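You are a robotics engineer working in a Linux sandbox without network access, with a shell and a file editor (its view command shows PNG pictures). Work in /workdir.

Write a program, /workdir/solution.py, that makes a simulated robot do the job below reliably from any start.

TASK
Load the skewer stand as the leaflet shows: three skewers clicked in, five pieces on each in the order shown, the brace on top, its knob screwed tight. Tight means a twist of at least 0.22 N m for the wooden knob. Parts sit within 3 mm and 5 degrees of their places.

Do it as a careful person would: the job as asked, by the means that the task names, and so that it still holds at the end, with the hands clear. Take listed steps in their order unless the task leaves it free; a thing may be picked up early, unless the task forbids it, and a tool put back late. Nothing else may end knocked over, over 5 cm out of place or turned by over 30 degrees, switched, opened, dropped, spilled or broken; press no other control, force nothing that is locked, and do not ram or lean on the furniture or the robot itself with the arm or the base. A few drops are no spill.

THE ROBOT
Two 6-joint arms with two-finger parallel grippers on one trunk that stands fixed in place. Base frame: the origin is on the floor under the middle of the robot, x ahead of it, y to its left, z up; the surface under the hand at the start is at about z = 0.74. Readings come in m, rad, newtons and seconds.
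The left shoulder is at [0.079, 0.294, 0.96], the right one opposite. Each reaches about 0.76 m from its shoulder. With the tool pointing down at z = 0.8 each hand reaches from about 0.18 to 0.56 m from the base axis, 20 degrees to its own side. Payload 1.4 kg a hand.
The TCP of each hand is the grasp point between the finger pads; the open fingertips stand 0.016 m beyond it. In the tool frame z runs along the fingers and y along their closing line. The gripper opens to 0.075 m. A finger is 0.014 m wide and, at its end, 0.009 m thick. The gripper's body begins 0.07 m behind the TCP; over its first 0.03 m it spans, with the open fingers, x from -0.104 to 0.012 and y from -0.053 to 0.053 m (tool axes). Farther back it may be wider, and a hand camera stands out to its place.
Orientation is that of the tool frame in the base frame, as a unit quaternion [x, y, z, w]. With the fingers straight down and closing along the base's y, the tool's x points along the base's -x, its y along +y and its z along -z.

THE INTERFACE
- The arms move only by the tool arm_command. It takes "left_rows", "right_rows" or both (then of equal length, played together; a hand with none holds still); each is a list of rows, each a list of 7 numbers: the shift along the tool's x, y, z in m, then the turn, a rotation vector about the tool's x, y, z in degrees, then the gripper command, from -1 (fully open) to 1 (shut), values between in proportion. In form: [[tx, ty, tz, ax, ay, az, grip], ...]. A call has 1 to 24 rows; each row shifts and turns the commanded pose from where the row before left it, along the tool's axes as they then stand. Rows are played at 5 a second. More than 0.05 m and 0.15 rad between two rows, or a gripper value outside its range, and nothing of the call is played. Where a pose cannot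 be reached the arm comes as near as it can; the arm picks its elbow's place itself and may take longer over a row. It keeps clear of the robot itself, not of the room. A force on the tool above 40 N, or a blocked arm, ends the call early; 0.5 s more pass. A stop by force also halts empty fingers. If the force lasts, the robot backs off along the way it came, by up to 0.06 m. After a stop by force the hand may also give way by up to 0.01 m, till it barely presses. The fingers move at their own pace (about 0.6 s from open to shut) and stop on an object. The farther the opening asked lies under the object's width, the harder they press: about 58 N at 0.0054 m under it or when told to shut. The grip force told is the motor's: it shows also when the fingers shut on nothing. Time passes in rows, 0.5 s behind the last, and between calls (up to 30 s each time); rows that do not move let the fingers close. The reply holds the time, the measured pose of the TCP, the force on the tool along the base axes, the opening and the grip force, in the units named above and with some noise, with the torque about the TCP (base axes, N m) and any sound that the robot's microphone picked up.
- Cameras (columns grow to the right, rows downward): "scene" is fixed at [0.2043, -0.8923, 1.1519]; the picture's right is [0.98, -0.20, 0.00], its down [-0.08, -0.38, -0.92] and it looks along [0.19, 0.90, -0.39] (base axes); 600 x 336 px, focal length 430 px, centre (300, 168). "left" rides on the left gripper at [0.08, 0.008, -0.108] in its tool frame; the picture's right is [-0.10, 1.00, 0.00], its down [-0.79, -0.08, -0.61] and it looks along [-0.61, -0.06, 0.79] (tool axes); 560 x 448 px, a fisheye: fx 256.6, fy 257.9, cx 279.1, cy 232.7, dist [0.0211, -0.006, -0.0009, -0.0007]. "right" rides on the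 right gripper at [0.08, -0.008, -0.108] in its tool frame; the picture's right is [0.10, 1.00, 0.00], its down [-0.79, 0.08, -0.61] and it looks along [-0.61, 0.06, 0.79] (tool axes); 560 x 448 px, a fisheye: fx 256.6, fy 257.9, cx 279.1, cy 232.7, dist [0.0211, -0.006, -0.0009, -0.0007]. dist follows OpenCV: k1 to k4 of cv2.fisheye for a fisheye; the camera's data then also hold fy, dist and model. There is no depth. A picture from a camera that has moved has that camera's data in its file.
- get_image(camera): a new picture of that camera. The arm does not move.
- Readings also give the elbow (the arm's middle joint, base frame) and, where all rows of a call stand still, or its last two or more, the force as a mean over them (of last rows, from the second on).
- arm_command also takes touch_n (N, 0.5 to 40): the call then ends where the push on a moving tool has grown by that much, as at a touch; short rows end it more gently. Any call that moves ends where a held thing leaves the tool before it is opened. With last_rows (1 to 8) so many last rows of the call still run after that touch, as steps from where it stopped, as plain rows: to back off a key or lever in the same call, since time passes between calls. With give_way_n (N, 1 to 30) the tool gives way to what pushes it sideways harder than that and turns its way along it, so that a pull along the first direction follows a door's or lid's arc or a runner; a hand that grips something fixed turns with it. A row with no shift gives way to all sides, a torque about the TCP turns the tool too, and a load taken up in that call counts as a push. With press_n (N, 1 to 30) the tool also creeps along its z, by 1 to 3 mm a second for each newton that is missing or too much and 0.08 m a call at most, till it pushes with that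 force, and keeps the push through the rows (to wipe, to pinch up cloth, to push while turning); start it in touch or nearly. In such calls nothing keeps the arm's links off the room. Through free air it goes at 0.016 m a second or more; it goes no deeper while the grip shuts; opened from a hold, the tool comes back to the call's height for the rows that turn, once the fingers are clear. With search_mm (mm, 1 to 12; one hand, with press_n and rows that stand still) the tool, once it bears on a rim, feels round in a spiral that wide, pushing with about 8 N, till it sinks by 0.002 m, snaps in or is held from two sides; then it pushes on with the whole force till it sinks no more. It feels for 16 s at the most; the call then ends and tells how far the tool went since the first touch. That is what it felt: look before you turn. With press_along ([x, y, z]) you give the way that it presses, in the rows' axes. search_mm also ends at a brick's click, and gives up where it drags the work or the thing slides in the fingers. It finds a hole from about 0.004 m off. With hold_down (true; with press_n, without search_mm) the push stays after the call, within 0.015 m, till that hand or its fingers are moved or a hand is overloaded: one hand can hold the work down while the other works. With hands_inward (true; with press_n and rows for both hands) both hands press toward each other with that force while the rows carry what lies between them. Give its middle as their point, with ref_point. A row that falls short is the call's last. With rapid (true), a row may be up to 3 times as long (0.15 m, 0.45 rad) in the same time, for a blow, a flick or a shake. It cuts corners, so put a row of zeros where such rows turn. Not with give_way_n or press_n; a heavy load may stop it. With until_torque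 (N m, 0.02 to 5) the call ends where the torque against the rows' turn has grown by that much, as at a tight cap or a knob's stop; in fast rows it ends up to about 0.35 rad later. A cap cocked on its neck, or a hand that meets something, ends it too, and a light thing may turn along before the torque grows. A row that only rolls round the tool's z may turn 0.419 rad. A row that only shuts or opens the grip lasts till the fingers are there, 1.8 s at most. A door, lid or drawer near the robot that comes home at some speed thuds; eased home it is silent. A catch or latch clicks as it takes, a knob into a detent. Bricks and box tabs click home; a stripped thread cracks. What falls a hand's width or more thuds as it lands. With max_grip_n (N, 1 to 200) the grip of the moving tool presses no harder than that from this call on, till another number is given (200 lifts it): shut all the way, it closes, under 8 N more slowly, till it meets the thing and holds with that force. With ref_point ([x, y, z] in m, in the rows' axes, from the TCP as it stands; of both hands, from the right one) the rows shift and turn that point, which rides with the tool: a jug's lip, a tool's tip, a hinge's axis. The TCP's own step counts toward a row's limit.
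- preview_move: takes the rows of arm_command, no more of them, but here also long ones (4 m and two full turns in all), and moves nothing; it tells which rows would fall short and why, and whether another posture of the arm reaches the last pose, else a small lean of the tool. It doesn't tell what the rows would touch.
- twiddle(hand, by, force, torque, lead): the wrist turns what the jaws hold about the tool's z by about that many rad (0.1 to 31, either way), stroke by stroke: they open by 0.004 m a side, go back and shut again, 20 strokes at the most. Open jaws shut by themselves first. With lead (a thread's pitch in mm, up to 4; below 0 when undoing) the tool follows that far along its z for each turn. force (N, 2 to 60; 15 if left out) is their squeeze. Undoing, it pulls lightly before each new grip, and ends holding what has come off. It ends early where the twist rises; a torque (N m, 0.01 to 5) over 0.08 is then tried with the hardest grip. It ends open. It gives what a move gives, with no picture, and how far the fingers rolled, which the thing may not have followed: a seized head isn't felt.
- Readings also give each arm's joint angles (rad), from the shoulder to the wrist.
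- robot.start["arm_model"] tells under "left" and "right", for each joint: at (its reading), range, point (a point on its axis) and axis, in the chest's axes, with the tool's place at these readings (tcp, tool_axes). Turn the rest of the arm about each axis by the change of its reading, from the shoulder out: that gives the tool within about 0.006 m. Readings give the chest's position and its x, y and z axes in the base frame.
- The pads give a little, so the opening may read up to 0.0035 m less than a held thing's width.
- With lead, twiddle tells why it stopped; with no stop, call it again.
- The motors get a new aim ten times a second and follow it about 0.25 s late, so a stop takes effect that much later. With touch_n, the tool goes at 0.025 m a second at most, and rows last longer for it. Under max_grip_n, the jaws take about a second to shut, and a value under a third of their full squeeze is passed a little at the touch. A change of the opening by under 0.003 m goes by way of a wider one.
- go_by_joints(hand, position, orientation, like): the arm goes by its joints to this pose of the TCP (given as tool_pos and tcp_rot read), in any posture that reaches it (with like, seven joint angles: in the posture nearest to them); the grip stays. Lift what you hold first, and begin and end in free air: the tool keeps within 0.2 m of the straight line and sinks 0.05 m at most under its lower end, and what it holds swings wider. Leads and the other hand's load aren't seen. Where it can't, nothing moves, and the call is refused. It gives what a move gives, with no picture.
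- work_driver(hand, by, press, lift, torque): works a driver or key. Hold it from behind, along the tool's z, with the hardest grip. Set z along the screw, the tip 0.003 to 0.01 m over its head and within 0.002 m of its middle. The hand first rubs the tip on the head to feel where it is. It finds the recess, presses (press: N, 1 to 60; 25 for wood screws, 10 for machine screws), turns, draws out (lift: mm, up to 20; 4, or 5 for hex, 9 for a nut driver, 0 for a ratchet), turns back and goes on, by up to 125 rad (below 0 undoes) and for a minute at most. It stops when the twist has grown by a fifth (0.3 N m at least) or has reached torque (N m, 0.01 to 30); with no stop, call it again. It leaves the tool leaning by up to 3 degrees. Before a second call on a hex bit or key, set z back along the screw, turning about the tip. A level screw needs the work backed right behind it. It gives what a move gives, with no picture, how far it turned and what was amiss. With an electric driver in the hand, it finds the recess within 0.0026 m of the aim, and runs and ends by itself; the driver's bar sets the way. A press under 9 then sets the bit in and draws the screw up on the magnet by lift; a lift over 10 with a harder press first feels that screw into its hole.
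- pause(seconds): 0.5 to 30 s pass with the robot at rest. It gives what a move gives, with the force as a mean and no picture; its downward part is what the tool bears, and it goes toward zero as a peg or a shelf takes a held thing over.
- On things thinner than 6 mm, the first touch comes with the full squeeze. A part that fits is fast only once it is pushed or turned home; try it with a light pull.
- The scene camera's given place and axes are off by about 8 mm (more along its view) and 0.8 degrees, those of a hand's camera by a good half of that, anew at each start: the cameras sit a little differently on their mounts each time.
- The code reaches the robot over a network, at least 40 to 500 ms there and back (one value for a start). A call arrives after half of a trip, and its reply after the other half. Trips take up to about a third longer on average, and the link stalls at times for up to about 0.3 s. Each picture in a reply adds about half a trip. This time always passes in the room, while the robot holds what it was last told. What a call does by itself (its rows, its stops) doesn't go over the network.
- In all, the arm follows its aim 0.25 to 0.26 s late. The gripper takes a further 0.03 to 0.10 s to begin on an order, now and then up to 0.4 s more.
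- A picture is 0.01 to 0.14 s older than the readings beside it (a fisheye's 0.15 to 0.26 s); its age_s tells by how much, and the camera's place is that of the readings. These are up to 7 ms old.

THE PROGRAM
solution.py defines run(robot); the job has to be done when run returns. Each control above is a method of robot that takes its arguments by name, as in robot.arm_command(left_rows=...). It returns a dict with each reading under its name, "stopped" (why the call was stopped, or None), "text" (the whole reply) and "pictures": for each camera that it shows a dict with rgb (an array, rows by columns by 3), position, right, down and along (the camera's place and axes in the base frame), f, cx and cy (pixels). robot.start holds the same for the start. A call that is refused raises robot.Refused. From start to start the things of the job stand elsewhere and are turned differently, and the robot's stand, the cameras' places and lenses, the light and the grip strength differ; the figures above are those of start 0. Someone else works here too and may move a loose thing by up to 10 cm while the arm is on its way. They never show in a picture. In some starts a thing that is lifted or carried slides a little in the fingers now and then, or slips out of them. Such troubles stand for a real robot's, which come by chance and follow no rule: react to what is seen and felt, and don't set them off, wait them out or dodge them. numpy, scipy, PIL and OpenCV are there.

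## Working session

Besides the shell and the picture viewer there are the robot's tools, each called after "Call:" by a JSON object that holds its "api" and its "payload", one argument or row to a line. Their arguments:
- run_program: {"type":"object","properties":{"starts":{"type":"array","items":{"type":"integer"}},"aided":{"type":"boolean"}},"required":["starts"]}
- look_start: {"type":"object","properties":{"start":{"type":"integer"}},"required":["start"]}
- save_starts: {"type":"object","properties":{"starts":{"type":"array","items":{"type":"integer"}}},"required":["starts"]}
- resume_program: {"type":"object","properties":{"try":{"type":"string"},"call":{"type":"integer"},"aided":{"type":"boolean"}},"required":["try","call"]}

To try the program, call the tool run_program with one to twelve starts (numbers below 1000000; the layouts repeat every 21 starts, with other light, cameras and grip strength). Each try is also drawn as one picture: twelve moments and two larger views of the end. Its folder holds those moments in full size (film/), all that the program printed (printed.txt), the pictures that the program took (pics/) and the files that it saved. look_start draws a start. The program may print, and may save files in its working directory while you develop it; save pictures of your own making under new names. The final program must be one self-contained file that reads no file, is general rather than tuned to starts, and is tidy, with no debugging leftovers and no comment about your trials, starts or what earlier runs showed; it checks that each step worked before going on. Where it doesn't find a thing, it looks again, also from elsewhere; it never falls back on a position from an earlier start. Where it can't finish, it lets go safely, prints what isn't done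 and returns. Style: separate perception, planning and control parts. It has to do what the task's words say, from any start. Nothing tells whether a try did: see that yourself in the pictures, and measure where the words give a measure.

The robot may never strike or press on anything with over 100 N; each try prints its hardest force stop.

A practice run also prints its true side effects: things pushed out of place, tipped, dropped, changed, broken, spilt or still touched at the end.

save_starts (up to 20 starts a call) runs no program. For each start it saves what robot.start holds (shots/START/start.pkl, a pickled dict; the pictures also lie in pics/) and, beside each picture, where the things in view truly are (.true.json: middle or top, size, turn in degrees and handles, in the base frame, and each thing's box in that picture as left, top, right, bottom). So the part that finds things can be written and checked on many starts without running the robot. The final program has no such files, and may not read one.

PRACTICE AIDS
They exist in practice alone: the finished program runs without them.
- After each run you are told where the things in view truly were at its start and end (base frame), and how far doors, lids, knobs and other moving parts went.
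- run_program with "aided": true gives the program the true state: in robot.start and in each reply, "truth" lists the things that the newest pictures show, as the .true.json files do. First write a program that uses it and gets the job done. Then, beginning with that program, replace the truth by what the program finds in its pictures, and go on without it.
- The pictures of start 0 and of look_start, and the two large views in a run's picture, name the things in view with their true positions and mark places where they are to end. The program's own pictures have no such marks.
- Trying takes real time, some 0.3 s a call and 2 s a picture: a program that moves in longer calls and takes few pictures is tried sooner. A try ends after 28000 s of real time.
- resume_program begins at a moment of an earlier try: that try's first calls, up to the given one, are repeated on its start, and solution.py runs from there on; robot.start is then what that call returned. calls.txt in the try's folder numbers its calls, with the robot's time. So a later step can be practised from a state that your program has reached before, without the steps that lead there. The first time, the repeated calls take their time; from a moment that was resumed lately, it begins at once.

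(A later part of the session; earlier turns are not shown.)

```bash
cd /workdir/dev; cat m7_job.py
```

```text
# ======================================================================================
# The job
# ======================================================================================

# Hand, place, azimuth and tilt (degrees) of the poses from which the table is surveyed.
LOOKOUTS = [("left", 0.28, 0.26, 1.0, -10, 0), ("right", 0.30, -0.40, 0.99, 0, 0), ("right", 0.44, -0.34, 0.98, 20, 12),
            ("right", 0.42, -0.12, 0.99, 45, 15), ("right", 0.30, -0.17, 1.0, 15, 0), ("right", 0.27, -0.27, 0.90, 35, 10),
            ("right", 0.27, -0.42, 0.99, -15, 0), ("left", 0.46, 0.22, 0.98, -10, 15), ("left", 0.48, 0.20, 0.87, -30, 25),
            ("left", 0.31, 0.14, 0.87, -40, 12), ("left", 0.30, 0.10, 0.99, -40, 10), ("left", 0.40, 0.0, 0.99, -45, 22)]
# Changes of the joint angles by which further rounds see the table from elsewhere.
VARIATIONS = np.array([[0, 0, 0, 0, 0, 0], [0.12, -0.05, 0, -0.2, 0, 0.15], [-0.12, -0.1, -0.1, 0.1, 0, -0.15]])
PARKS = {"left": Pose([0.28, 0.36, 0.99], leaning(0.0, 0.0)), "right": Pose([0.27, -0.42, 0.99], leaning(-15 * DEG, 0.0))}

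# How a kind is handled: the grip force, how exactly it is aimed, how far aside it is tried next,
# the force that counts as a touch, and how far beyond its place it is pushed.
Handling = collections.namedtuple("Handling", "grip tolerance aside touch push")
HANDLING = {**{kind: Handling(25, 1.2 * MM, 3 * MM, 9, 0) for kind in PIECES},
            SKEWER: Handling(200, 0.8 * MM, 2.5 * MM, 15, 15 * MM),
            BRACE: Handling(200, 0.6 * MM, 1.2 * MM, 8, 5 * MM),
            KNOB: Handling(200, 0.6 * MM, 1.6 * MM, 8, 4 * MM)}
CLEARANCE = 7 * MM
PITCH = 1.25 * MM
TIGHT = 0.33
PATIENCE = 20
# What the fits raise when a picture shows nothing of what they expect.
MISREADINGS = (ValueError, IndexError, ArithmeticError, cv2.error)


class Setback(Exception):
    """A step that didn't work and has to be begun anew."""


class Surprise(Setback):
    """A setback after which the whole table has to be looked over again."""


class Job:
    def __init__(self, robot):
        readings = dict(robot.start)
        self.robot = robot  #DEV
        self.hands = {side: Hand(robot, side, readings) for side in ("left", "right")}
        self.kins = {side: hand.kin for side, hand in self.hands.items()}
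        self.lookouts = [(self.hands[side], self.kins[side].inverse(Pose(place, leaning(azimuth * DEG, tilt * DEG)))[0])
                         for side, *place, azimuth, tilt in LOOKOUTS]
        self.variations = itertools.cycle(VARIATIONS)
        self.scene, self.tight, self.knocks = None, False, 0

    # ---- The steps in their order ----

    def work(self):
        self.survey()
        self.load_stand()

    def load_stand(self):
        tries = collections.Counter()
        while not self.tight:
            kind = self.scene.next_kind or KNOB
            tries[kind] += 1
            if tries[kind] > PATIENCE:
                raise Setback(f"no headway with the {kind.name}")
            if self.knocks > 2:
                raise Setback("something unseen is in the way")
            try:
                self.advance()
            except Setback as setback:
                print(f"Setback with the {kind.name}: {setback}")
                self.recover(isinstance(setback, Surprise))
            except MISREADINGS as fault:
                import traceback; traceback.print_exc()  #DEV
                print(f"Lost track of the {kind.name}: {fault}")
                self.recover(True)

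    def advance(self):
        """Moves one thing, as a rule onto the stand; when all are there, tightens the knob."""
        scene, kind = self.scene, self.scene.next_kind
        hand = next((hand for hand in self.hands.values() if hand.load), None)
        transfer = homing(self.kins, {side: hand.kin for side, hand in self.hands.items() if not hand.load}, scene)
        if transfer:
            self.carry_stand(self.hands[transfer.side], transfer)
        elif hand:
            self.bring(hand, open_goals(scene, kind) if hand.load.kind is SKEWER else table_goals(scene, hand.load.kind))
        elif kind is None:
            self.tighten()
        else:
            transfer = next_transfer(self.kins, scene, kind)
            if transfer is None:
                raise Surprise("there is no way to take it" if scene.of_kind(kind) else "it isn't to be seen")
            print('[%d %.0fs]' % (self.robot.n, self.hands['left'].readings['clock']), transfer.thing.kind.name, transfer.side, transfer.thing.pose.p / MM, 'to', transfer.end.p / MM, 'cost %.2f' % transfer.cost, 'tilt %.0f hold %.0f' % (angle_between(transfer.grasp.axis, -UP) / DEG, np.arcsin(-transfer.hold.R[2, 0]) / DEG))  #DEV
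            self.pick(self.hands[transfer.side], transfer)
            self.bring(self.hands[transfer.side], [transfer.goal])

    def recover(self, look_round):
        """Gets the hands clear after a setback, and forgets a load that has gone."""
        for hand in self.hands.values():
            if hand.load and not hand.grips(hand.load.kind):
                hand.load, look_round = None, True
            for _ in range(6):
                if min(Obstacles(self.scene).arm_gaps(hand.kin, hand.q, hand.spheres())) < 0.01:
                    hand.line(hand.tool.shifted(0.025 * UP), touch_n=15)
        if look_round:
            self.search()

    def finish(self):
        """Puts down whatever is still held and takes the hands away."""
        for hand in self.hands.values():
            with contextlib.suppress(Setback):
                if hand.load:
                    self.bring(hand, table_goals(self.scene, hand.load.kind, lying=hand.load.kind is SKEWER))
            with contextlib.suppress(Setback):
                self.park(hand)

    def not_done(self):
        if self.scene is None:
            return ["everything"]
        lacking = [f"{self.scene.lacking(kind)} x {kind.name}" for kind in WANTED if self.scene.lacking(kind)]
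        return lacking + ["tightening the knob"] * (not self.tight)

    # ---- Looking ----

    def survey(self):
        """Looks the table over with both hands, and from that finds the cameras' and the arms' errors and the scene."""
        for rounds_left, variation in zip((2, 1, 0), VARIATIONS):
            views = []
            for hand, posture in self.lookouts:
                hand.kin.error = 0 * hand.kin.error
                hand.through([posture + variation / 3])
                views.append(hand.look())
            for hand in self.hands.values():
                own = [view for view in views if view.kin is hand.kin]
                hand.mount = fit_mount(own)
                for view in own:
                    view.remount(hand.mount)
            stand, boards, steady = calibrate(views)
            if len(boards) == len(BOARD_SIZES) and (steady or not rounds_left):
                self.scene = Scene(views, stand, boards)
                print('survey', self.robot.n, 'stand', stand.p / MM, {k.name: len(self.scene.of_kind(k)) for k in WANTED})  #DEV
                return
        raise Setback("the stand and the boards weren't found")

    def search(self):
        """Looks the table over again, each time from other places, and finds the stand and all loose things anew."""
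        views, variation = [], next(self.variations)
        for hand, posture in sorted(self.lookouts, key=lambda lookout: lookout[0].side):
            with contextlib.suppress(Setback):
                hand.opening = hand.opening if hand.load else hand.WIDEST
                self.travel(hand, self.clear_posture(hand, posture + variation))
                self.robot.tag = 'search'  #DEV
                views.append(hand.past_the_load(hand.look()))
        if views:
            self.scene.renew(views)
        print('search', self.robot.n, len(views), {k.name: len(self.scene.of_kind(k)) for k in WANTED})  #DEV

    def clear_posture(self, hand, posture):
        """The posture, or one a little higher at which the hand is well clear of everything."""
        postures, room = hand.kin.readings_for(hand.kin.true_pose(posture).shifted(np.outer([0, 0.03, 0.06], UP)))
        clear = (room > 0.03) & (np.min(Obstacles(self.scene).arm_gaps(hand.kin, postures, hand.spheres()), 0) > 0.025)
        if not clear.any():
            raise Setback("there is no room to look from there")
        return postures[clear.argmax()]

    def see_stand(self, hand, view):
        stand = self.scene.stand_in(hand.past_the_load(view))
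        if stand is None:
            raise Surprise("the stand doesn't show as it should")
        return stand

    def see_load(self, hand, view):
        """Updates how the load sits in the jaws."""
        self.check(hand)
        fit = fit_in_hand(view, hand.load)
        print('    in hand', (view.tool.inverse().point(fit.pose.p) - hand.load.taken.p) / MM, fit.x[3:] / DEG, 'agree %.2f' % fit.agreement)  #DEV
        if fit.agreement > 0.25:
            hand.load.pose = view.tool.inverse() @ fit.pose

    # ---- Moving ----

    def check(self, hand, stopped=None):
        if hand.load and not hand.grips(hand.load.kind):
            raise Surprise("it slipped out of the jaws")
        if stopped and "passed its limit" in stopped:
            self.knocks += 1
            raise Surprise(stopped)
        if stopped:
            raise Setback(stopped)

    def move(self, hand, posture):
        for margin in (0.028, 0.016, 0.008):
            way = route(hand.kin, hand.q, posture, Obstacles(self.scene), hand.spheres(), margin)
            if way is not None:
                return self.check(hand, hand.through(way, 1.5 * margin))
        raise Setback("no free way")

    def park(self, hand):
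        if norm(hand.tool.p - PARKS[hand.side].p) > 0.03:
            self.move(hand, hand.kin.readings_for(PARKS[hand.side])[0])

    def travel(self, hand, posture):
        """Moves a hand through free air, with the other one out of the way."""
        for other in self.hands.values():
            if other is not hand:
                self.park(other)
        self.move(hand, posture)

    # ---- Taking ----

    def pick(self, hand, transfer):
        scene, thing, kind = self.scene, transfer.thing, transfer.thing.kind
        thing.pose = kind.like(thing.pose, transfer.grasp @ transfer.hold.inverse())
        hold = thing.pose.inverse() @ transfer.grasp
        hand.opening = kind.opening
        scene.tried.append(transfer.grasp)
        self.travel(hand, hand.kin.readings_for(backed_off(transfer.grasp, HOVER))[0])
        self.robot.tag = 'hover ' + kind.name  #DEV
        view = hand.look()
        scene.update(view)
        if thing in scene.loose:
            scene.examine(view, thing)
        if thing not in scene.loose:
            raise Setback("it isn't where it was")
        grasp = thing.pose @ hold
        moved = norm(grasp.p - transfer.grasp.p) > 0.015 or angle_between(grasp.axis, transfer.grasp.axis) > 15 * DEG
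        if moved or np.isinf(grasping(hand.kin, Obstacles(scene, [thing]), kind, grasp[None], -LEAST)[0]):
            raise Setback("it lies otherwise than it seemed")
        self.reach(hand, thing, hold)
        held = hand.tool.inverse() @ thing.pose
        hand.jaws(0, max_grip_n=HANDLING[kind].grip)
        print('    gap %.1f' % (hand.gap / MM), 'held', (held.p - hold.inverse().p) / MM)  #DEV
        if not hand.grips(kind):
            hand.jaws(kind.opening)
            hand.line(backed_off(hand.tool, HOVER))
            raise Setback("the jaws missed it")
        hand.load = Load(kind, squared(kind, held, hand.gap))
        scene.loose.remove(thing)
        self.check(hand, hand.line(hand.tool.shifted(LIFT * UP)))

    def reach(self, hand, thing, hold):
        """Brings the open jaws round a thing; if they are stopped, once more with their wide side farther from the table."""
        spread = (2, 2, 1, 1, 1, 1) if thing.kind is SKEWER else (2, 2, 2, 1.5, 1.5, 3)
        for hold in (hold, hold @ Pose([3 * MM, 0, 0])):
            grasp = thing.pose @ hold
            self.check(hand, hand.line(backed_off(grasp, 0.022)))
            hand.centre(grasp)
            hand.close_in(grasp)
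            self.robot.tag = 'at ' + thing.kind.name  #DEV
            view = self.scene.past_the_others(hand.look(), thing.pose.p)
            fit = refit(view, thing.kind, thing.pose, spread)
            if fit.agreement > 0.4:
                thing.pose = self.scene.grounded(view, thing.kind, fit.pose)
            grasp = thing.pose @ hold
            print('    at', fit.x[:3] / MM, fit.x[3:] / DEG, 'agree %.2f' % fit.agreement, 'short', hand.short_of(grasp) / MM)  #DEV
            if hand.short_of(grasp)[2] < 9 * MM:
                hand.centre(grasp)
                if abs(hand.short_of(grasp)[2]) > 3 * MM:
                    hand.close_in(grasp)
                    hand.centre(grasp)
                if np.all(abs(hand.short_of(grasp)) < np.array([4, 6, 6]) * MM):
                    return
        hand.line(backed_off(hand.tool, HOVER))
        raise Setback("the jaws don't get round it")

    def carry_stand(self, hand, transfer):
        """Lifts the stand by its stud and sets it down at the transfer's end."""
        print('[%d] carry stand' % self.robot.n, hand.side, self.scene.stand.p / MM, 'to', transfer.end.p / MM, 'turn %.0f' % (turn_vector(transfer.end.R @ self.scene.stand.R.T)[2] / DEG), 'cost %.2f' % transfer.cost, 'tilt %.0f' % (angle_between(transfer.grasp.axis, -UP) / DEG))  #DEV
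        hand.opening = STUD.opening
        self.scene.tried.append(transfer.grasp)
        self.travel(hand, hand.kin.readings_for(backed_off(transfer.grasp, HOVER))[0])
        self.robot.tag = 'hover stud'  #DEV
        stand = self.see_stand(hand, hand.look())
        hand.line(stand @ transfer.hold, touch_n=12)
        hand.centre(stand @ transfer.hold)
        hand.jaws(0, max_grip_n=200)
        print('    gap %.1f' % (hand.gap / MM), 'err', (hand.tool.p - (stand @ transfer.hold).p) / MM, hand.read('contact_force'))  #DEV
        if hand.grips(STUD):
            carry = transfer.end @ self.scene.stand.inverse()
            first, last = hand.tool, carry @ hand.tool
            for stop in (first.shifted(LIFT * UP), last.shifted(LIFT * UP), last):
                hand.line(stop, touching=True)
                print('    carried', (hand.tool.p - stop.p) / MM, hand.read('contact_force'), 'gap %.1f' % (hand.gap / MM))  #DEV
            self.scene = self.scene.with_stand_at(transfer.end)
        hand.jaws(STUD.opening)
        hand.line(backed_off(hand.tool, 0.04))
        self.search()

    # ---- Placing ----

    def bring(self, hand, goals):
        """Takes the load to the best of the goals and leaves it there."""
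        kind, obstacles, hold = hand.load.kind, Obstacles(self.scene), hand.load.pose.inverse()
        for least in (LEAST, -2 * LEAST):
            options = [(*(column[0] for column in placing(hand.kin, obstacles, kind, hold[None], goal, least)), goal)
                       for goal in goals]
            first, last, cost, goal = min(options, key=lambda option: option[2], default=(None, None, np.inf, None))
            if np.isfinite(cost):
                break
        else:
            raise Setback("it can't be put there as it is held")
        self.travel(hand, hand.kin.readings_for(first @ hold)[0])
        if goal.seat is None:
            self.set_down(hand, last)
        else:
            self.fit_on(hand, goal, (last.p - (self.scene.stand @ goal.seat).p)[2])

    def let_go(self, hand):
        kind, hand.load = hand.load.kind, None
        hand.jaws(kind.opening)
        self.check(hand, hand.line(backed_off(hand.tool, 0.04)))

    def set_down(self, hand, pose):
        kind = hand.load.kind
        self.robot.tag = 'set down ' + kind.name  #DEV
        self.see_load(hand, hand.look())
        for _ in range(2):
            if (hand.tool @ hand.load.pose).p[2] > pose.p[2] + 4 * MM:
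                hand.line(pose.shifted(-3 * MM * UP) @ hand.load.pose.inverse(), touching=True, touch_n=8)
        self.check(hand)
        print('    set down', ((hand.tool @ hand.load.pose).p - pose.p) / MM)  #DEV
        self.scene.loose.append(Thing(kind, rested(kind, pose)))
        self.let_go(hand)

    def align(self, hand, goal, aside):
        """Sets the load's foot over its mate, or by aside (away from the camera, to its right) beside it; returns that place."""
        kind = hand.load.kind
        tolerance = HANDLING[kind].tolerance
        for _ in range(5):
            self.robot.tag = 'over ' + kind.name  #DEV
            view = hand.look()
            self.see_load(hand, view)
            if kind in (BRACE, KNOB) and hand.load.askew:
                raise Setback("it sits askew in the jaws")
            seat = self.see_stand(hand, view) @ goal.seat
            ahead = unit((hand.foot - view.pose.p) * [1, 1, 0])
            mouth = seat.point((goal.mouth - goal.seat.p[2]) * UP) + aside @ [ahead, np.cross(ahead, UP)]
            pose, miss = hand.tool @ hand.load.pose, mouth - hand.foot_at(hand.dipped(mouth[2]))
            yaw = bearing(seat.R[:, 0]) if kind is BRACE else None
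            print('    miss', miss[:2] / MM, 'height %.1f lean %.1f' % ((hand.foot - mouth)[2] / MM, angle_between(pose.axis, UP) / DEG))  #DEV
            lean = angle_between(pose.axis, UP) > (5 if kind in PIECES else 3) * DEG
            if lean or hand.foot[2] - mouth[2] > 16 * MM or norm(miss[:2]) > 7 * MM:
                R = turn_onto(pose.axis, UP) @ pose.R
                R = R if yaw is None else about(2, wrap(yaw - bearing(R[:, 0]), kind.symmetry)) @ R
                self.check(hand, hand.line(Pose(mouth + CLEARANCE * UP - kind.foot, R) @ hand.load.pose.inverse()))
                hand.aim_at(mouth, 2 * tolerance, yaw)
            else:
                hand.aim_at(mouth, tolerance, yaw)
                if norm(miss[:2]) < 4 * tolerance:
                    break
        return mouth

    def fit_on(self, hand, goal, rise):
        """Puts the load on its mate, lets go of it at rise above its seat, and sees that it is there."""
        scene, kind = self.scene, hand.load.kind
        depth = goal.mouth - goal.seat.p[2] - kind.foot[2] - rise
        for aside in np.array([(0, 0), (0, 0), (1, 0), (-1, 0), (0, 1), (0, -1)]) * HANDLING[kind].aside:
            mouth = self.align(hand, goal, aside)
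            entered = self.enter(hand, mouth, depth)
            self.check(hand)
            if entered:
                break
            hand.load = Load(kind, hand.load.pose, bumped=True)
            hand.line(hand.tool.shifted((mouth[2] + CLEARANCE + 3 * MM - hand.foot[2]) * UP))
        else:
            raise Setback("it doesn't go on")
        thing = Thing(kind, goal.seat.shifted(rise * UP * (kind is KNOB)))
        scene.fitted.append(thing)
        hand.heard = ""
        self.let_go(hand)
        self.robot.tag = 'done ' + kind.name  #DEV
        if "pop" in hand.heard or not scene.shows(hand.look(), thing):
            scene.fitted.remove(thing)
            if not kind.skin:
                scene.loose.append(Thing(kind, scene.stand @ thing.pose))
            raise Surprise("it didn't stay in its place")

    def enter(self, hand, mouth, depth):
        """Lowers the load onto its mate; returns whether it went on. Friction in the arm may feign a touch."""
        kind, handling = hand.load.kind, HANDLING[hand.load.kind]
        hand.heard = ""
        hand.dip(mouth[2] - 6 * MM, touching=True)
        print('    dipped %.1f' % ((mouth[2] - hand.foot[2]) / MM), 'off', (hand.foot - mouth)[:2] / MM, 'F', hand.read('contact_force'))  #DEV
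        if kind is KNOB:
            return self.start_thread(hand, mouth)
        reached = -np.inf
        for _ in range(4):
            before, force = reached, handling.touch * (1.7 if reached > 7 * MM else 1)
            reached = hand.lower(mouth, depth + handling.push, force)
            if self.is_home(hand, reached - depth) or reached < before + 1.5 * MM:
                break
        threaded = kind in PIECES and reached > kind.height + 4 * MM
        return (threaded or self.is_home(hand, reached - depth)) and norm((hand.foot - mouth)[:2]) < 0.01

    @staticmethod
    def is_home(hand, beyond):
        if hand.load.kind is SKEWER:
            return "snap" in hand.heard or "click" in hand.heard
        return beyond > (-8 * MM if hand.load.kind in PIECES else -3.5 * MM)

    def start_thread(self, hand, mouth):
        """Turns the knob under a light push; returns whether it has sunk onto the stud."""
        before, tool = hand.foot[2], hand.tool.shifted(mouth - (LEAD_IN + 3 * MM) * UP - hand.foot)
        hand.spin(tool, mouth, -110 * DEG, touching=True)
        after = hand.foot[2]
        print('    thread: below mouth %.1f then %.1f' % ((mouth[2] - before) / MM, (mouth[2] - after) / MM), hand.read('contact_force'))  #DEV
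        if mouth[2] - after > (3 * MM if before - after > 3.5 * MM else 4.5 * MM):
            return True
        hand.line(hand.tool.shifted(0.011 * UP), touching=True)
        print('    pulled %.1f' % ((hand.foot[2] - after) / MM), hand.read('contact_force'))  #DEV
        if hand.foot[2] - after < 3 * MM:
            hand.line(hand.tool.shifted(-MM * UP), touching=True)
            return True
        hand.spin(hand.tool, mouth, 110 * DEG)
        return False

    # ---- Tightening ----

    def tighten(self):
        """Screws the knob down stroke by stroke, and measures the twist that it bears."""
        scene, knob = self.scene, self.scene.fitted[-1]
        planned = (scene.stand @ knob.pose).p
        stroke = best_stroke(self.kins, scene, planned)
        if stroke is None:
            raise Setback("no hand can turn it")
        hand, first, angle = self.hands[stroke[0]], *stroke[1:]
        hand.opening = KNOB.opening
        self.travel(hand, hand.kin.readings_for(first.shifted(0.02 * UP))[0])
        self.robot.tag = 'tighten'  #DEV
        view = hand.look()
        centre = (self.see_stand(hand, view) @ knob.pose).p
        first = first.shifted(centre - planned)
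        print('[%d] tighten' % self.robot.n, hand.side, 'angle %.2f tilt %.0f' % (angle, angle_between(first.axis, -UP) / DEG), centre / MM)  #DEV
        self.check(hand, hand.line(first))
        for _ in range(int(44 / angle) + 1):
            hand.jaws(0, max_grip_n=200)
            if not hand.grips(KNOB):
                scene.fitted.remove(knob)
                break
            sink = np.clip(knob.pose.p[2] + KNOB.foot[2] - BRACE_TOP, 0, PITCH * angle / (2 * np.pi))
            stopped = hand.spin(first, centre, -angle, sink, touching=True, until_torque=0.3)
            print('    stroke', (hand.tool.p - TABLE * UP) / MM, 'F', hand.read('contact_force'), 'M', hand.read('moment'))  #DEV
            first, knob.pose = first.shifted(-sink * UP), knob.pose.shifted(-sink * UP)
            self.tight = bool(stopped) and hand.wind_up(centre, TIGHT) > TIGHT
            if self.tight:
                hand.spin(hand.tool, centre, 0.005)
                break
            hand.jaws(KNOB.opening)
            back = (bearing(first.R[:, 1]) - bearing(hand.tool.R[:, 1]) + 0.3) % (2 * np.pi) - 0.3
            hand.spin(Pose(centre, about(2, -back)) @ first.shifted(-centre), centre, back, stride=0.04)
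        hand.jaws(KNOB.opening)
        hand.line(hand.tool.shifted(0.025 * UP))
        self.robot.tag = 'tight'  #DEV
        hand.look()  #DEV
        if not self.tight:
            raise (Surprise if scene.lacking(KNOB) else Setback)("it doesn't get tight")


def run(robot):
    job = Job(robot)
    try:
        job.work()
    except (Setback, robot.Refused, *MISREADINGS) as trouble:
        import traceback; traceback.print_exc()  #DEV
        print(f"Giving up: {trouble}")
    if job.scene:
        job.finish()
    print("Not done: " + ", ".join(job.not_done()) if job.not_done() else "The stand is loaded and its knob is tight.")
```

```bash
cd /workdir/dev; cat m6_arm.py; cat ih.py; cat t83.py t84.py
```

```text
# ======================================================================================
# Control
# ======================================================================================

class Arm:
    """Drives one arm along joint paths, making up for the friction in its joints.

    The joints' commanded angles can't be read: aim is an estimate of them, and doubt its variance.
    """

    DEAD_BAND = np.array([5, 11, 11, 7, 7, 6]) * 1e-3
    WIDEST = 0.075

    def __init__(self, robot, side, readings):
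        self.robot, self.side, self.readings = robot, side, readings
        self.kin = Kinematics(readings["arm_model"][side], np.array(readings["chest position"], float))
        self.aim, self.doubt = self.q, np.full(6, 0.005 ** 2)
        self.opening = self.WIDEST
        self.heard = ""

    def read(self, name):
        return np.array(self.readings[f"{self.side}_{name}"], float)

    @property
    def q(self):
        return self.read("joint angles")[self.kin.joints]

    @property
    def gap(self):
        return float(self.read("finger_gap"))

    def send(self, steps, **options):
        """Plays steps (shift and turn in the tool's axes) with the present opening; returns why it was stopped, or None."""
        grip, rows = float(np.clip(1 - 2 * self.opening / self.WIDEST, -1, 1)), []
        for shift, spin in np.reshape(steps, (-1, 2, 3)):
            count = 1 + int(max(norm(shift) / 0.049, norm(spin) / 0.148))
            rows += [[*map(float, np.r_[turn(-spin * i / count) @ shift, spin / DEG] / count), grip] for i in range(count)]
        for first in range(0, len(rows), 24):
            reply = self.robot.arm_command(**{self.side + "_rows": rows[first:first + 24]}, **options)
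            self.readings.update(reply)
            self.heard += " ".join(line for line in reply["text"].splitlines() if line.startswith("heard"))
            for line in reply["text"].splitlines():  #DEV
                if not line.startswith(('left_', 'right_', 'chest', 'left j', 'right j', 'clock', 'stops so far', 'taken')): print('    >', self.robot.n, line[:110])  #DEV
            if reply["stopped"] or "out of reach" in reply["text"]:
                return reply["stopped"] or "out of reach"
        return None

    def jaws(self, opening, **options):
        self.opening = opening
        self.send(np.zeros(6), **options)

    def paced(self, path, stride):
        """The path cut into rows of at most stride, with a gentle start and end."""
        dense = np.vstack([np.linspace(a, b, 20, endpoint=False) for a, b in zip(path, path[1:])] + [path[-1]])
        tool = self.kin.forward(dense)
        swing = norm(turn_vector(np.swapaxes(tool.R[:-1], 1, 2) @ tool.R[1:]))
        bend = abs(np.diff(dense[:, 2])) / np.interp(self.kin.stretch(dense[1:]), [0, 0.25, 1], [0.16, 0.07, 0.025])
        cost = np.r_[0, np.cumsum(np.max([norm(np.diff(tool.p, axis=0)) / stride, swing / 0.12, bend], 0) + 1e-9)]
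        count = int(np.ceil(cost[-1] + 1.2)) if cost[-1] > 0.3 else 1
        pace = np.ones(count)
        pace[0], pace[-1] = 0.5, 0.3
        at = np.cumsum(pace) / pace.sum() * cost[-1]
        return np.stack([np.interp(at, cost, joint) for joint in dense.T], 1)

    def follow(self, goals, touching=False, **options):
        """Takes the joint readings through goals, one a row; returns why it was stopped, or None.

        A joint moves only once its aim leads it by the dead band, so the aims run ahead of the goals.
        A stretched arm strays, so it is checked after fewer rows. A stop leaves the aim at the tool.
        """
        rows = 6 if self.kin.stretch(goals).max() > 0.25 else 22
        for part in np.array_split(goals, -(-len(goals) // rows)):
            at, aims, run = self.q, [self.aim], np.zeros(6)
            lead, short = self.aim - at, abs(part[-1] - at) < 0.02
            for goal in part:
                step = (goal - at) * (abs(goal - at) > 1e-3)
                at, run = at + step, step + run * (np.sign(step) * run >= 0)
                lead = np.sign(run) * np.maximum(0.9 * self.DEAD_BAND, np.sign(run) * lead * short)
                aims.append(at + lead)
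            aimed = self.kin.forward(np.array(aims + aims[-1:]))
            steps = aimed[:-1].inverse() @ aimed[1:]
            stopped = self.send(np.hstack([steps.p, turn_vector(steps.R)]), **options)
            if stopped:
                self.aim, self.doubt = self.q, np.full(6, 0.01 ** 2)
                return stopped
            self.aim = aims[-1]
            if not touching:
                self.correct_aim(lead, abs(run) > 0.03)
        return None

    def correct_aim(self, lead, moved):
        """In free air, a joint that has moved trails its aim by the dead band, and none by much more."""
        surprise = (self.q + lead - self.aim) * moved
        self.doubt = np.maximum(self.doubt + 0.001 ** 2, surprise ** 2 - 0.007 ** 2)
        gain = self.doubt / (self.doubt + 0.004 ** 2) * moved
        limit = 1.3 * self.DEAD_BAND + 0.006
        self.aim, self.doubt = np.clip(self.aim + gain * surprise, self.q - limit, self.q + limit), self.doubt * (1 - gain)


class Hand(Arm):
    """An arm with its camera and its load (a thing with its pose in the tool frame), moved in terms of true poses."""

    def __init__(self, robot, side, readings):
        super().__init__(robot, side, readings)
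        tool = Pose(self.read("tool_pos"), Rotation.from_quat(self.read("tcp_rot")).as_matrix())
        self.mount = tool.inverse() @ camera_pose(readings["pictures"][side])
        self.load = None

    @property
    def tool(self):
        return self.kin.true_pose(self.q)

    @property
    def foot(self):
        """Where the lowest point on the load's axis is."""
        return self.foot_at(self.q)

    def foot_at(self, q):
        return (self.kin.true_pose(q) @ self.load.pose).point(self.load.kind.foot)

    def grips(self, kind):
        return max(kind.width - 5 * MM, 0.4 * kind.width) < self.gap < kind.opening - 8 * MM

    def look(self):
        picture = self.robot.get_image(camera=self.side)["pictures"][self.side]
        return View(picture, self.kin, self.q, self.mount, self.gap)

    def past_the_load(self, view):
        """The view without what the jaws hold."""
        parts = self.load.kind.parts if self.load else []
        return view.without([(view.tool @ self.load.pose).points(1.05 * part.body) for part in parts])

    def spheres(self):
        if self.load is None:
            return hand_spheres(max(self.gap, self.opening))
        return np.vstack([hand_spheres(self.gap), carried_spheres(self.load.kind, self.load.pose)])

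    def through(self, postures, stride=0.04):
        legs = zip([self.q, *postures], postures)
        return self.follow(np.vstack([self.paced(np.array(leg), stride) for leg in legs]))

    def line(self, goal, stride=0.015, **options):
        """Moves the tool straight toward goal, as far as it reaches; returns why it was stopped, or None."""
        fractions = np.linspace(0, 1, 2 + int(norm(goal.p - self.tool.p) / 0.01))[1:]
        path, room = self.kin.readings_for(self.tool.toward(goal, fractions))
        path = path[np.minimum.accumulate(room) > 0.01]
        return self.follow(self.paced(np.vstack([self.q, path]), stride), **options) if len(path) else "out of reach"

    def spin(self, tool, centre, angle, sink=0.0, stride=0.02, **options):
        """Takes the tool from the pose tool round the vertical through centre, sinking by sink on the way."""
        share = np.linspace(0, 1, 3 + int(abs(angle) / 0.15))
        poses = Pose(centre - np.outer(share * sink, UP), about(2, share * angle)) @ tool.shifted(-centre)
        path, room = self.kin.readings_for(poses)
        path = path[np.minimum.accumulate(room) > 0.01]
        return self.follow(self.paced(path, stride), **options) if len(path) > 1 else "out of reach"

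    def nudge(self, point, axes, shift, twist=0.0):
        """Shifts a point of the tool by a little along two axes and twists it, with the wrist alone, which is the most exact."""
        probes = self.kin.true_pose(self.q + np.vstack([np.zeros(6), np.eye(6)[3:] * 1e-4]))
        moved = np.c_[probes.point(point) @ axes[:, :2], turn_vector(probes.R @ probes.R[0].T) @ axes[:, 2]]
        weights = np.array([1, 1, 0.064 if twist else 0.002])
        step = np.linalg.lstsq((moved[1:] - moved[0]).T * 1e4 * weights[:, None], np.r_[shift, twist] * weights, rcond=None)[0]
        self.follow(np.array([self.q + np.r_[0, 0, 0, step / max(1, abs(step).max() / 0.1)]]))

    def short_of(self, grasp):
        """How far the jaws have yet to go to grasp, in its axes."""
        return (grasp.point(ANCHOR) - self.tool.point(ANCHOR)) @ grasp.R

    def centre(self, grasp):
        """Sets the jaws on the line along which they come in to grasp."""
        for tolerance in (1.5 * MM, 2 * MM, 2.5 * MM):
            if norm(self.short_of(grasp)[:2]) > tolerance:
                self.nudge(ANCHOR, grasp.R, self.short_of(grasp)[:2])

    def close_in(self, grasp):
        """Takes the jaws to grasp, without turning them, or till they touch something."""
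        self.line(self.tool.shifted(grasp.R @ self.short_of(grasp)), touch_n=12)

    def dipped(self, height):
        """The posture with the load's foot at height. Where the shoulder alone takes it nearly straight there,
        the other joints are left as they are, since every joint that moves adds to the error."""
        drop, way = self.foot[2] - height, self.foot_at(self.q + np.eye(6)[1] * 0.02) - self.foot
        if norm(way[:2]) < 0.35 * abs(way[2]):
            return self.q - np.eye(6)[1] * 0.02 * drop / way[2]
        return self.kin.readings_for(self.tool.shifted(-drop * UP))[0]

    def dip(self, height, **options):
        return self.follow(np.linspace(self.q, self.dipped(height), 4)[1:], **options)

    def aim_at(self, mouth, tolerance, yaw=None):
        """Sets the load, a little above mouth, so that a dip takes its foot there, turned to yaw if that matters."""
        for _ in range(6):
            if not 2.5 * MM < self.foot[2] - mouth[2] < 16 * MM:
                self.dip(mouth[2] + 7 * MM)
            miss = (mouth - self.foot_at(self.dipped(mouth[2])))[:2]
            twist = 0.0 if yaw is None else wrap(yaw - bearing((self.tool @ self.load.pose).R[:, 0]), self.load.kind.symmetry)
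            print('      aim', miss / MM, 'twist %.1f height %.1f' % (twist / DEG, (self.foot[2] - mouth[2]) / MM))  #DEV
            if norm(miss) < tolerance and abs(twist) < 0.7 * DEG:
                break
            self.nudge(self.load.pose.point(self.load.kind.foot), np.eye(3), miss, twist)

    def lower(self, mouth, depth, force):
        """Lowers the load's foot to depth below mouth, or till it meets the force; returns how deep it got."""
        self.line(self.tool.shifted(mouth - depth * UP - self.foot), touching=True, touch_n=force)
        print('    lowered %.1f of %.1f' % ((mouth[2] - self.foot[2]) / MM, depth / MM), 'off', (self.foot - mouth)[:2] / MM, 'F', self.read('contact_force'), 'gap %.1f' % (self.gap / MM))  #DEV
        return mouth[2] - self.foot[2]

    def wind_up(self, centre, torque):
        """Twists what the jaws hold clockwise by small steps; returns the torque that it bears, up to about torque."""
        resting = self.read("moment")[2]
        for _ in range(12):
            self.spin(self.tool, centre, -0.017, touching=True)
            print('      twist %.2f' % (self.read("moment")[2] - resting), self.read("moment"), 'az %.1f' % (bearing(self.tool.R[:, 1]) / DEG))  #DEV
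            if min(self.read("moment")[2], self.read("moment")[2] - resting) > torque:
                break
        return min(self.read("moment")[2], self.read("moment")[2] - resting)
from off import *
import pickle
def cases():
    K,M=setup(load(7,0))
    for e in pickle.load(open('/workdir/dev/cache/inhand2.pkl','rb')):
        kin=K[e['side']];kin.error=e['err']
        yield e['s'],e['c'],View(e['pic'],kin,e['q'],dec(e['mount']),e['gap']),dec(e['load'])
def moved(v,load,pose):
    tool,tk=v.tool,v.tool@load.taken
    across=unit(np.cross(tool.R[:,1],tk.axis));grip=Pose(tool.point(ANCHOR),np.transpose([across,np.cross(tk.axis,across),tk.axis]))
    m=grip.inverse()@pose@tk.inverse()@grip
    return m.p/MM,turn_vector(m.R)/DEG
from ih import *
for s,c,v,load in cases():
    f=fit_in_hand(v,load);d,t=moved(v,load,f.pose)
    if norm(d)>3.5 or abs(t[1])>7: print(s,c,load.kind.name,'B'*load.bumped,'hold %.0f'%(np.arcsin(load.taken.axis[0])/DEG),d.round(1),t.round(0),'%.2f'%f.agreement)
from ih import *
import sys
want=eval(sys.argv[1]);ims=[];lab=[]
for s,c,v,load in cases():
    if (s,c) in want:
        f=fit_in_hand(v,load);tk=v.tool@load.taken;k=load.kind
        items=[(silhouette(v,tk,p.body)[1],(0,255,255)) for p in k.close_up(v,tk)]+[(silhouette(v,f.pose,p.body)[1],(255,0,0)) for p in k.close_up(v,f.pose)]
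        v.image=255*(v.image/255)**0.7
        ims.append(draw(v,items,(280,200,50),4));lab.append('%d %d %.2f gap %.1f'%(s,c,f.agreement,v.gap/MM))
sheet(ims,'a',4,lab)
```

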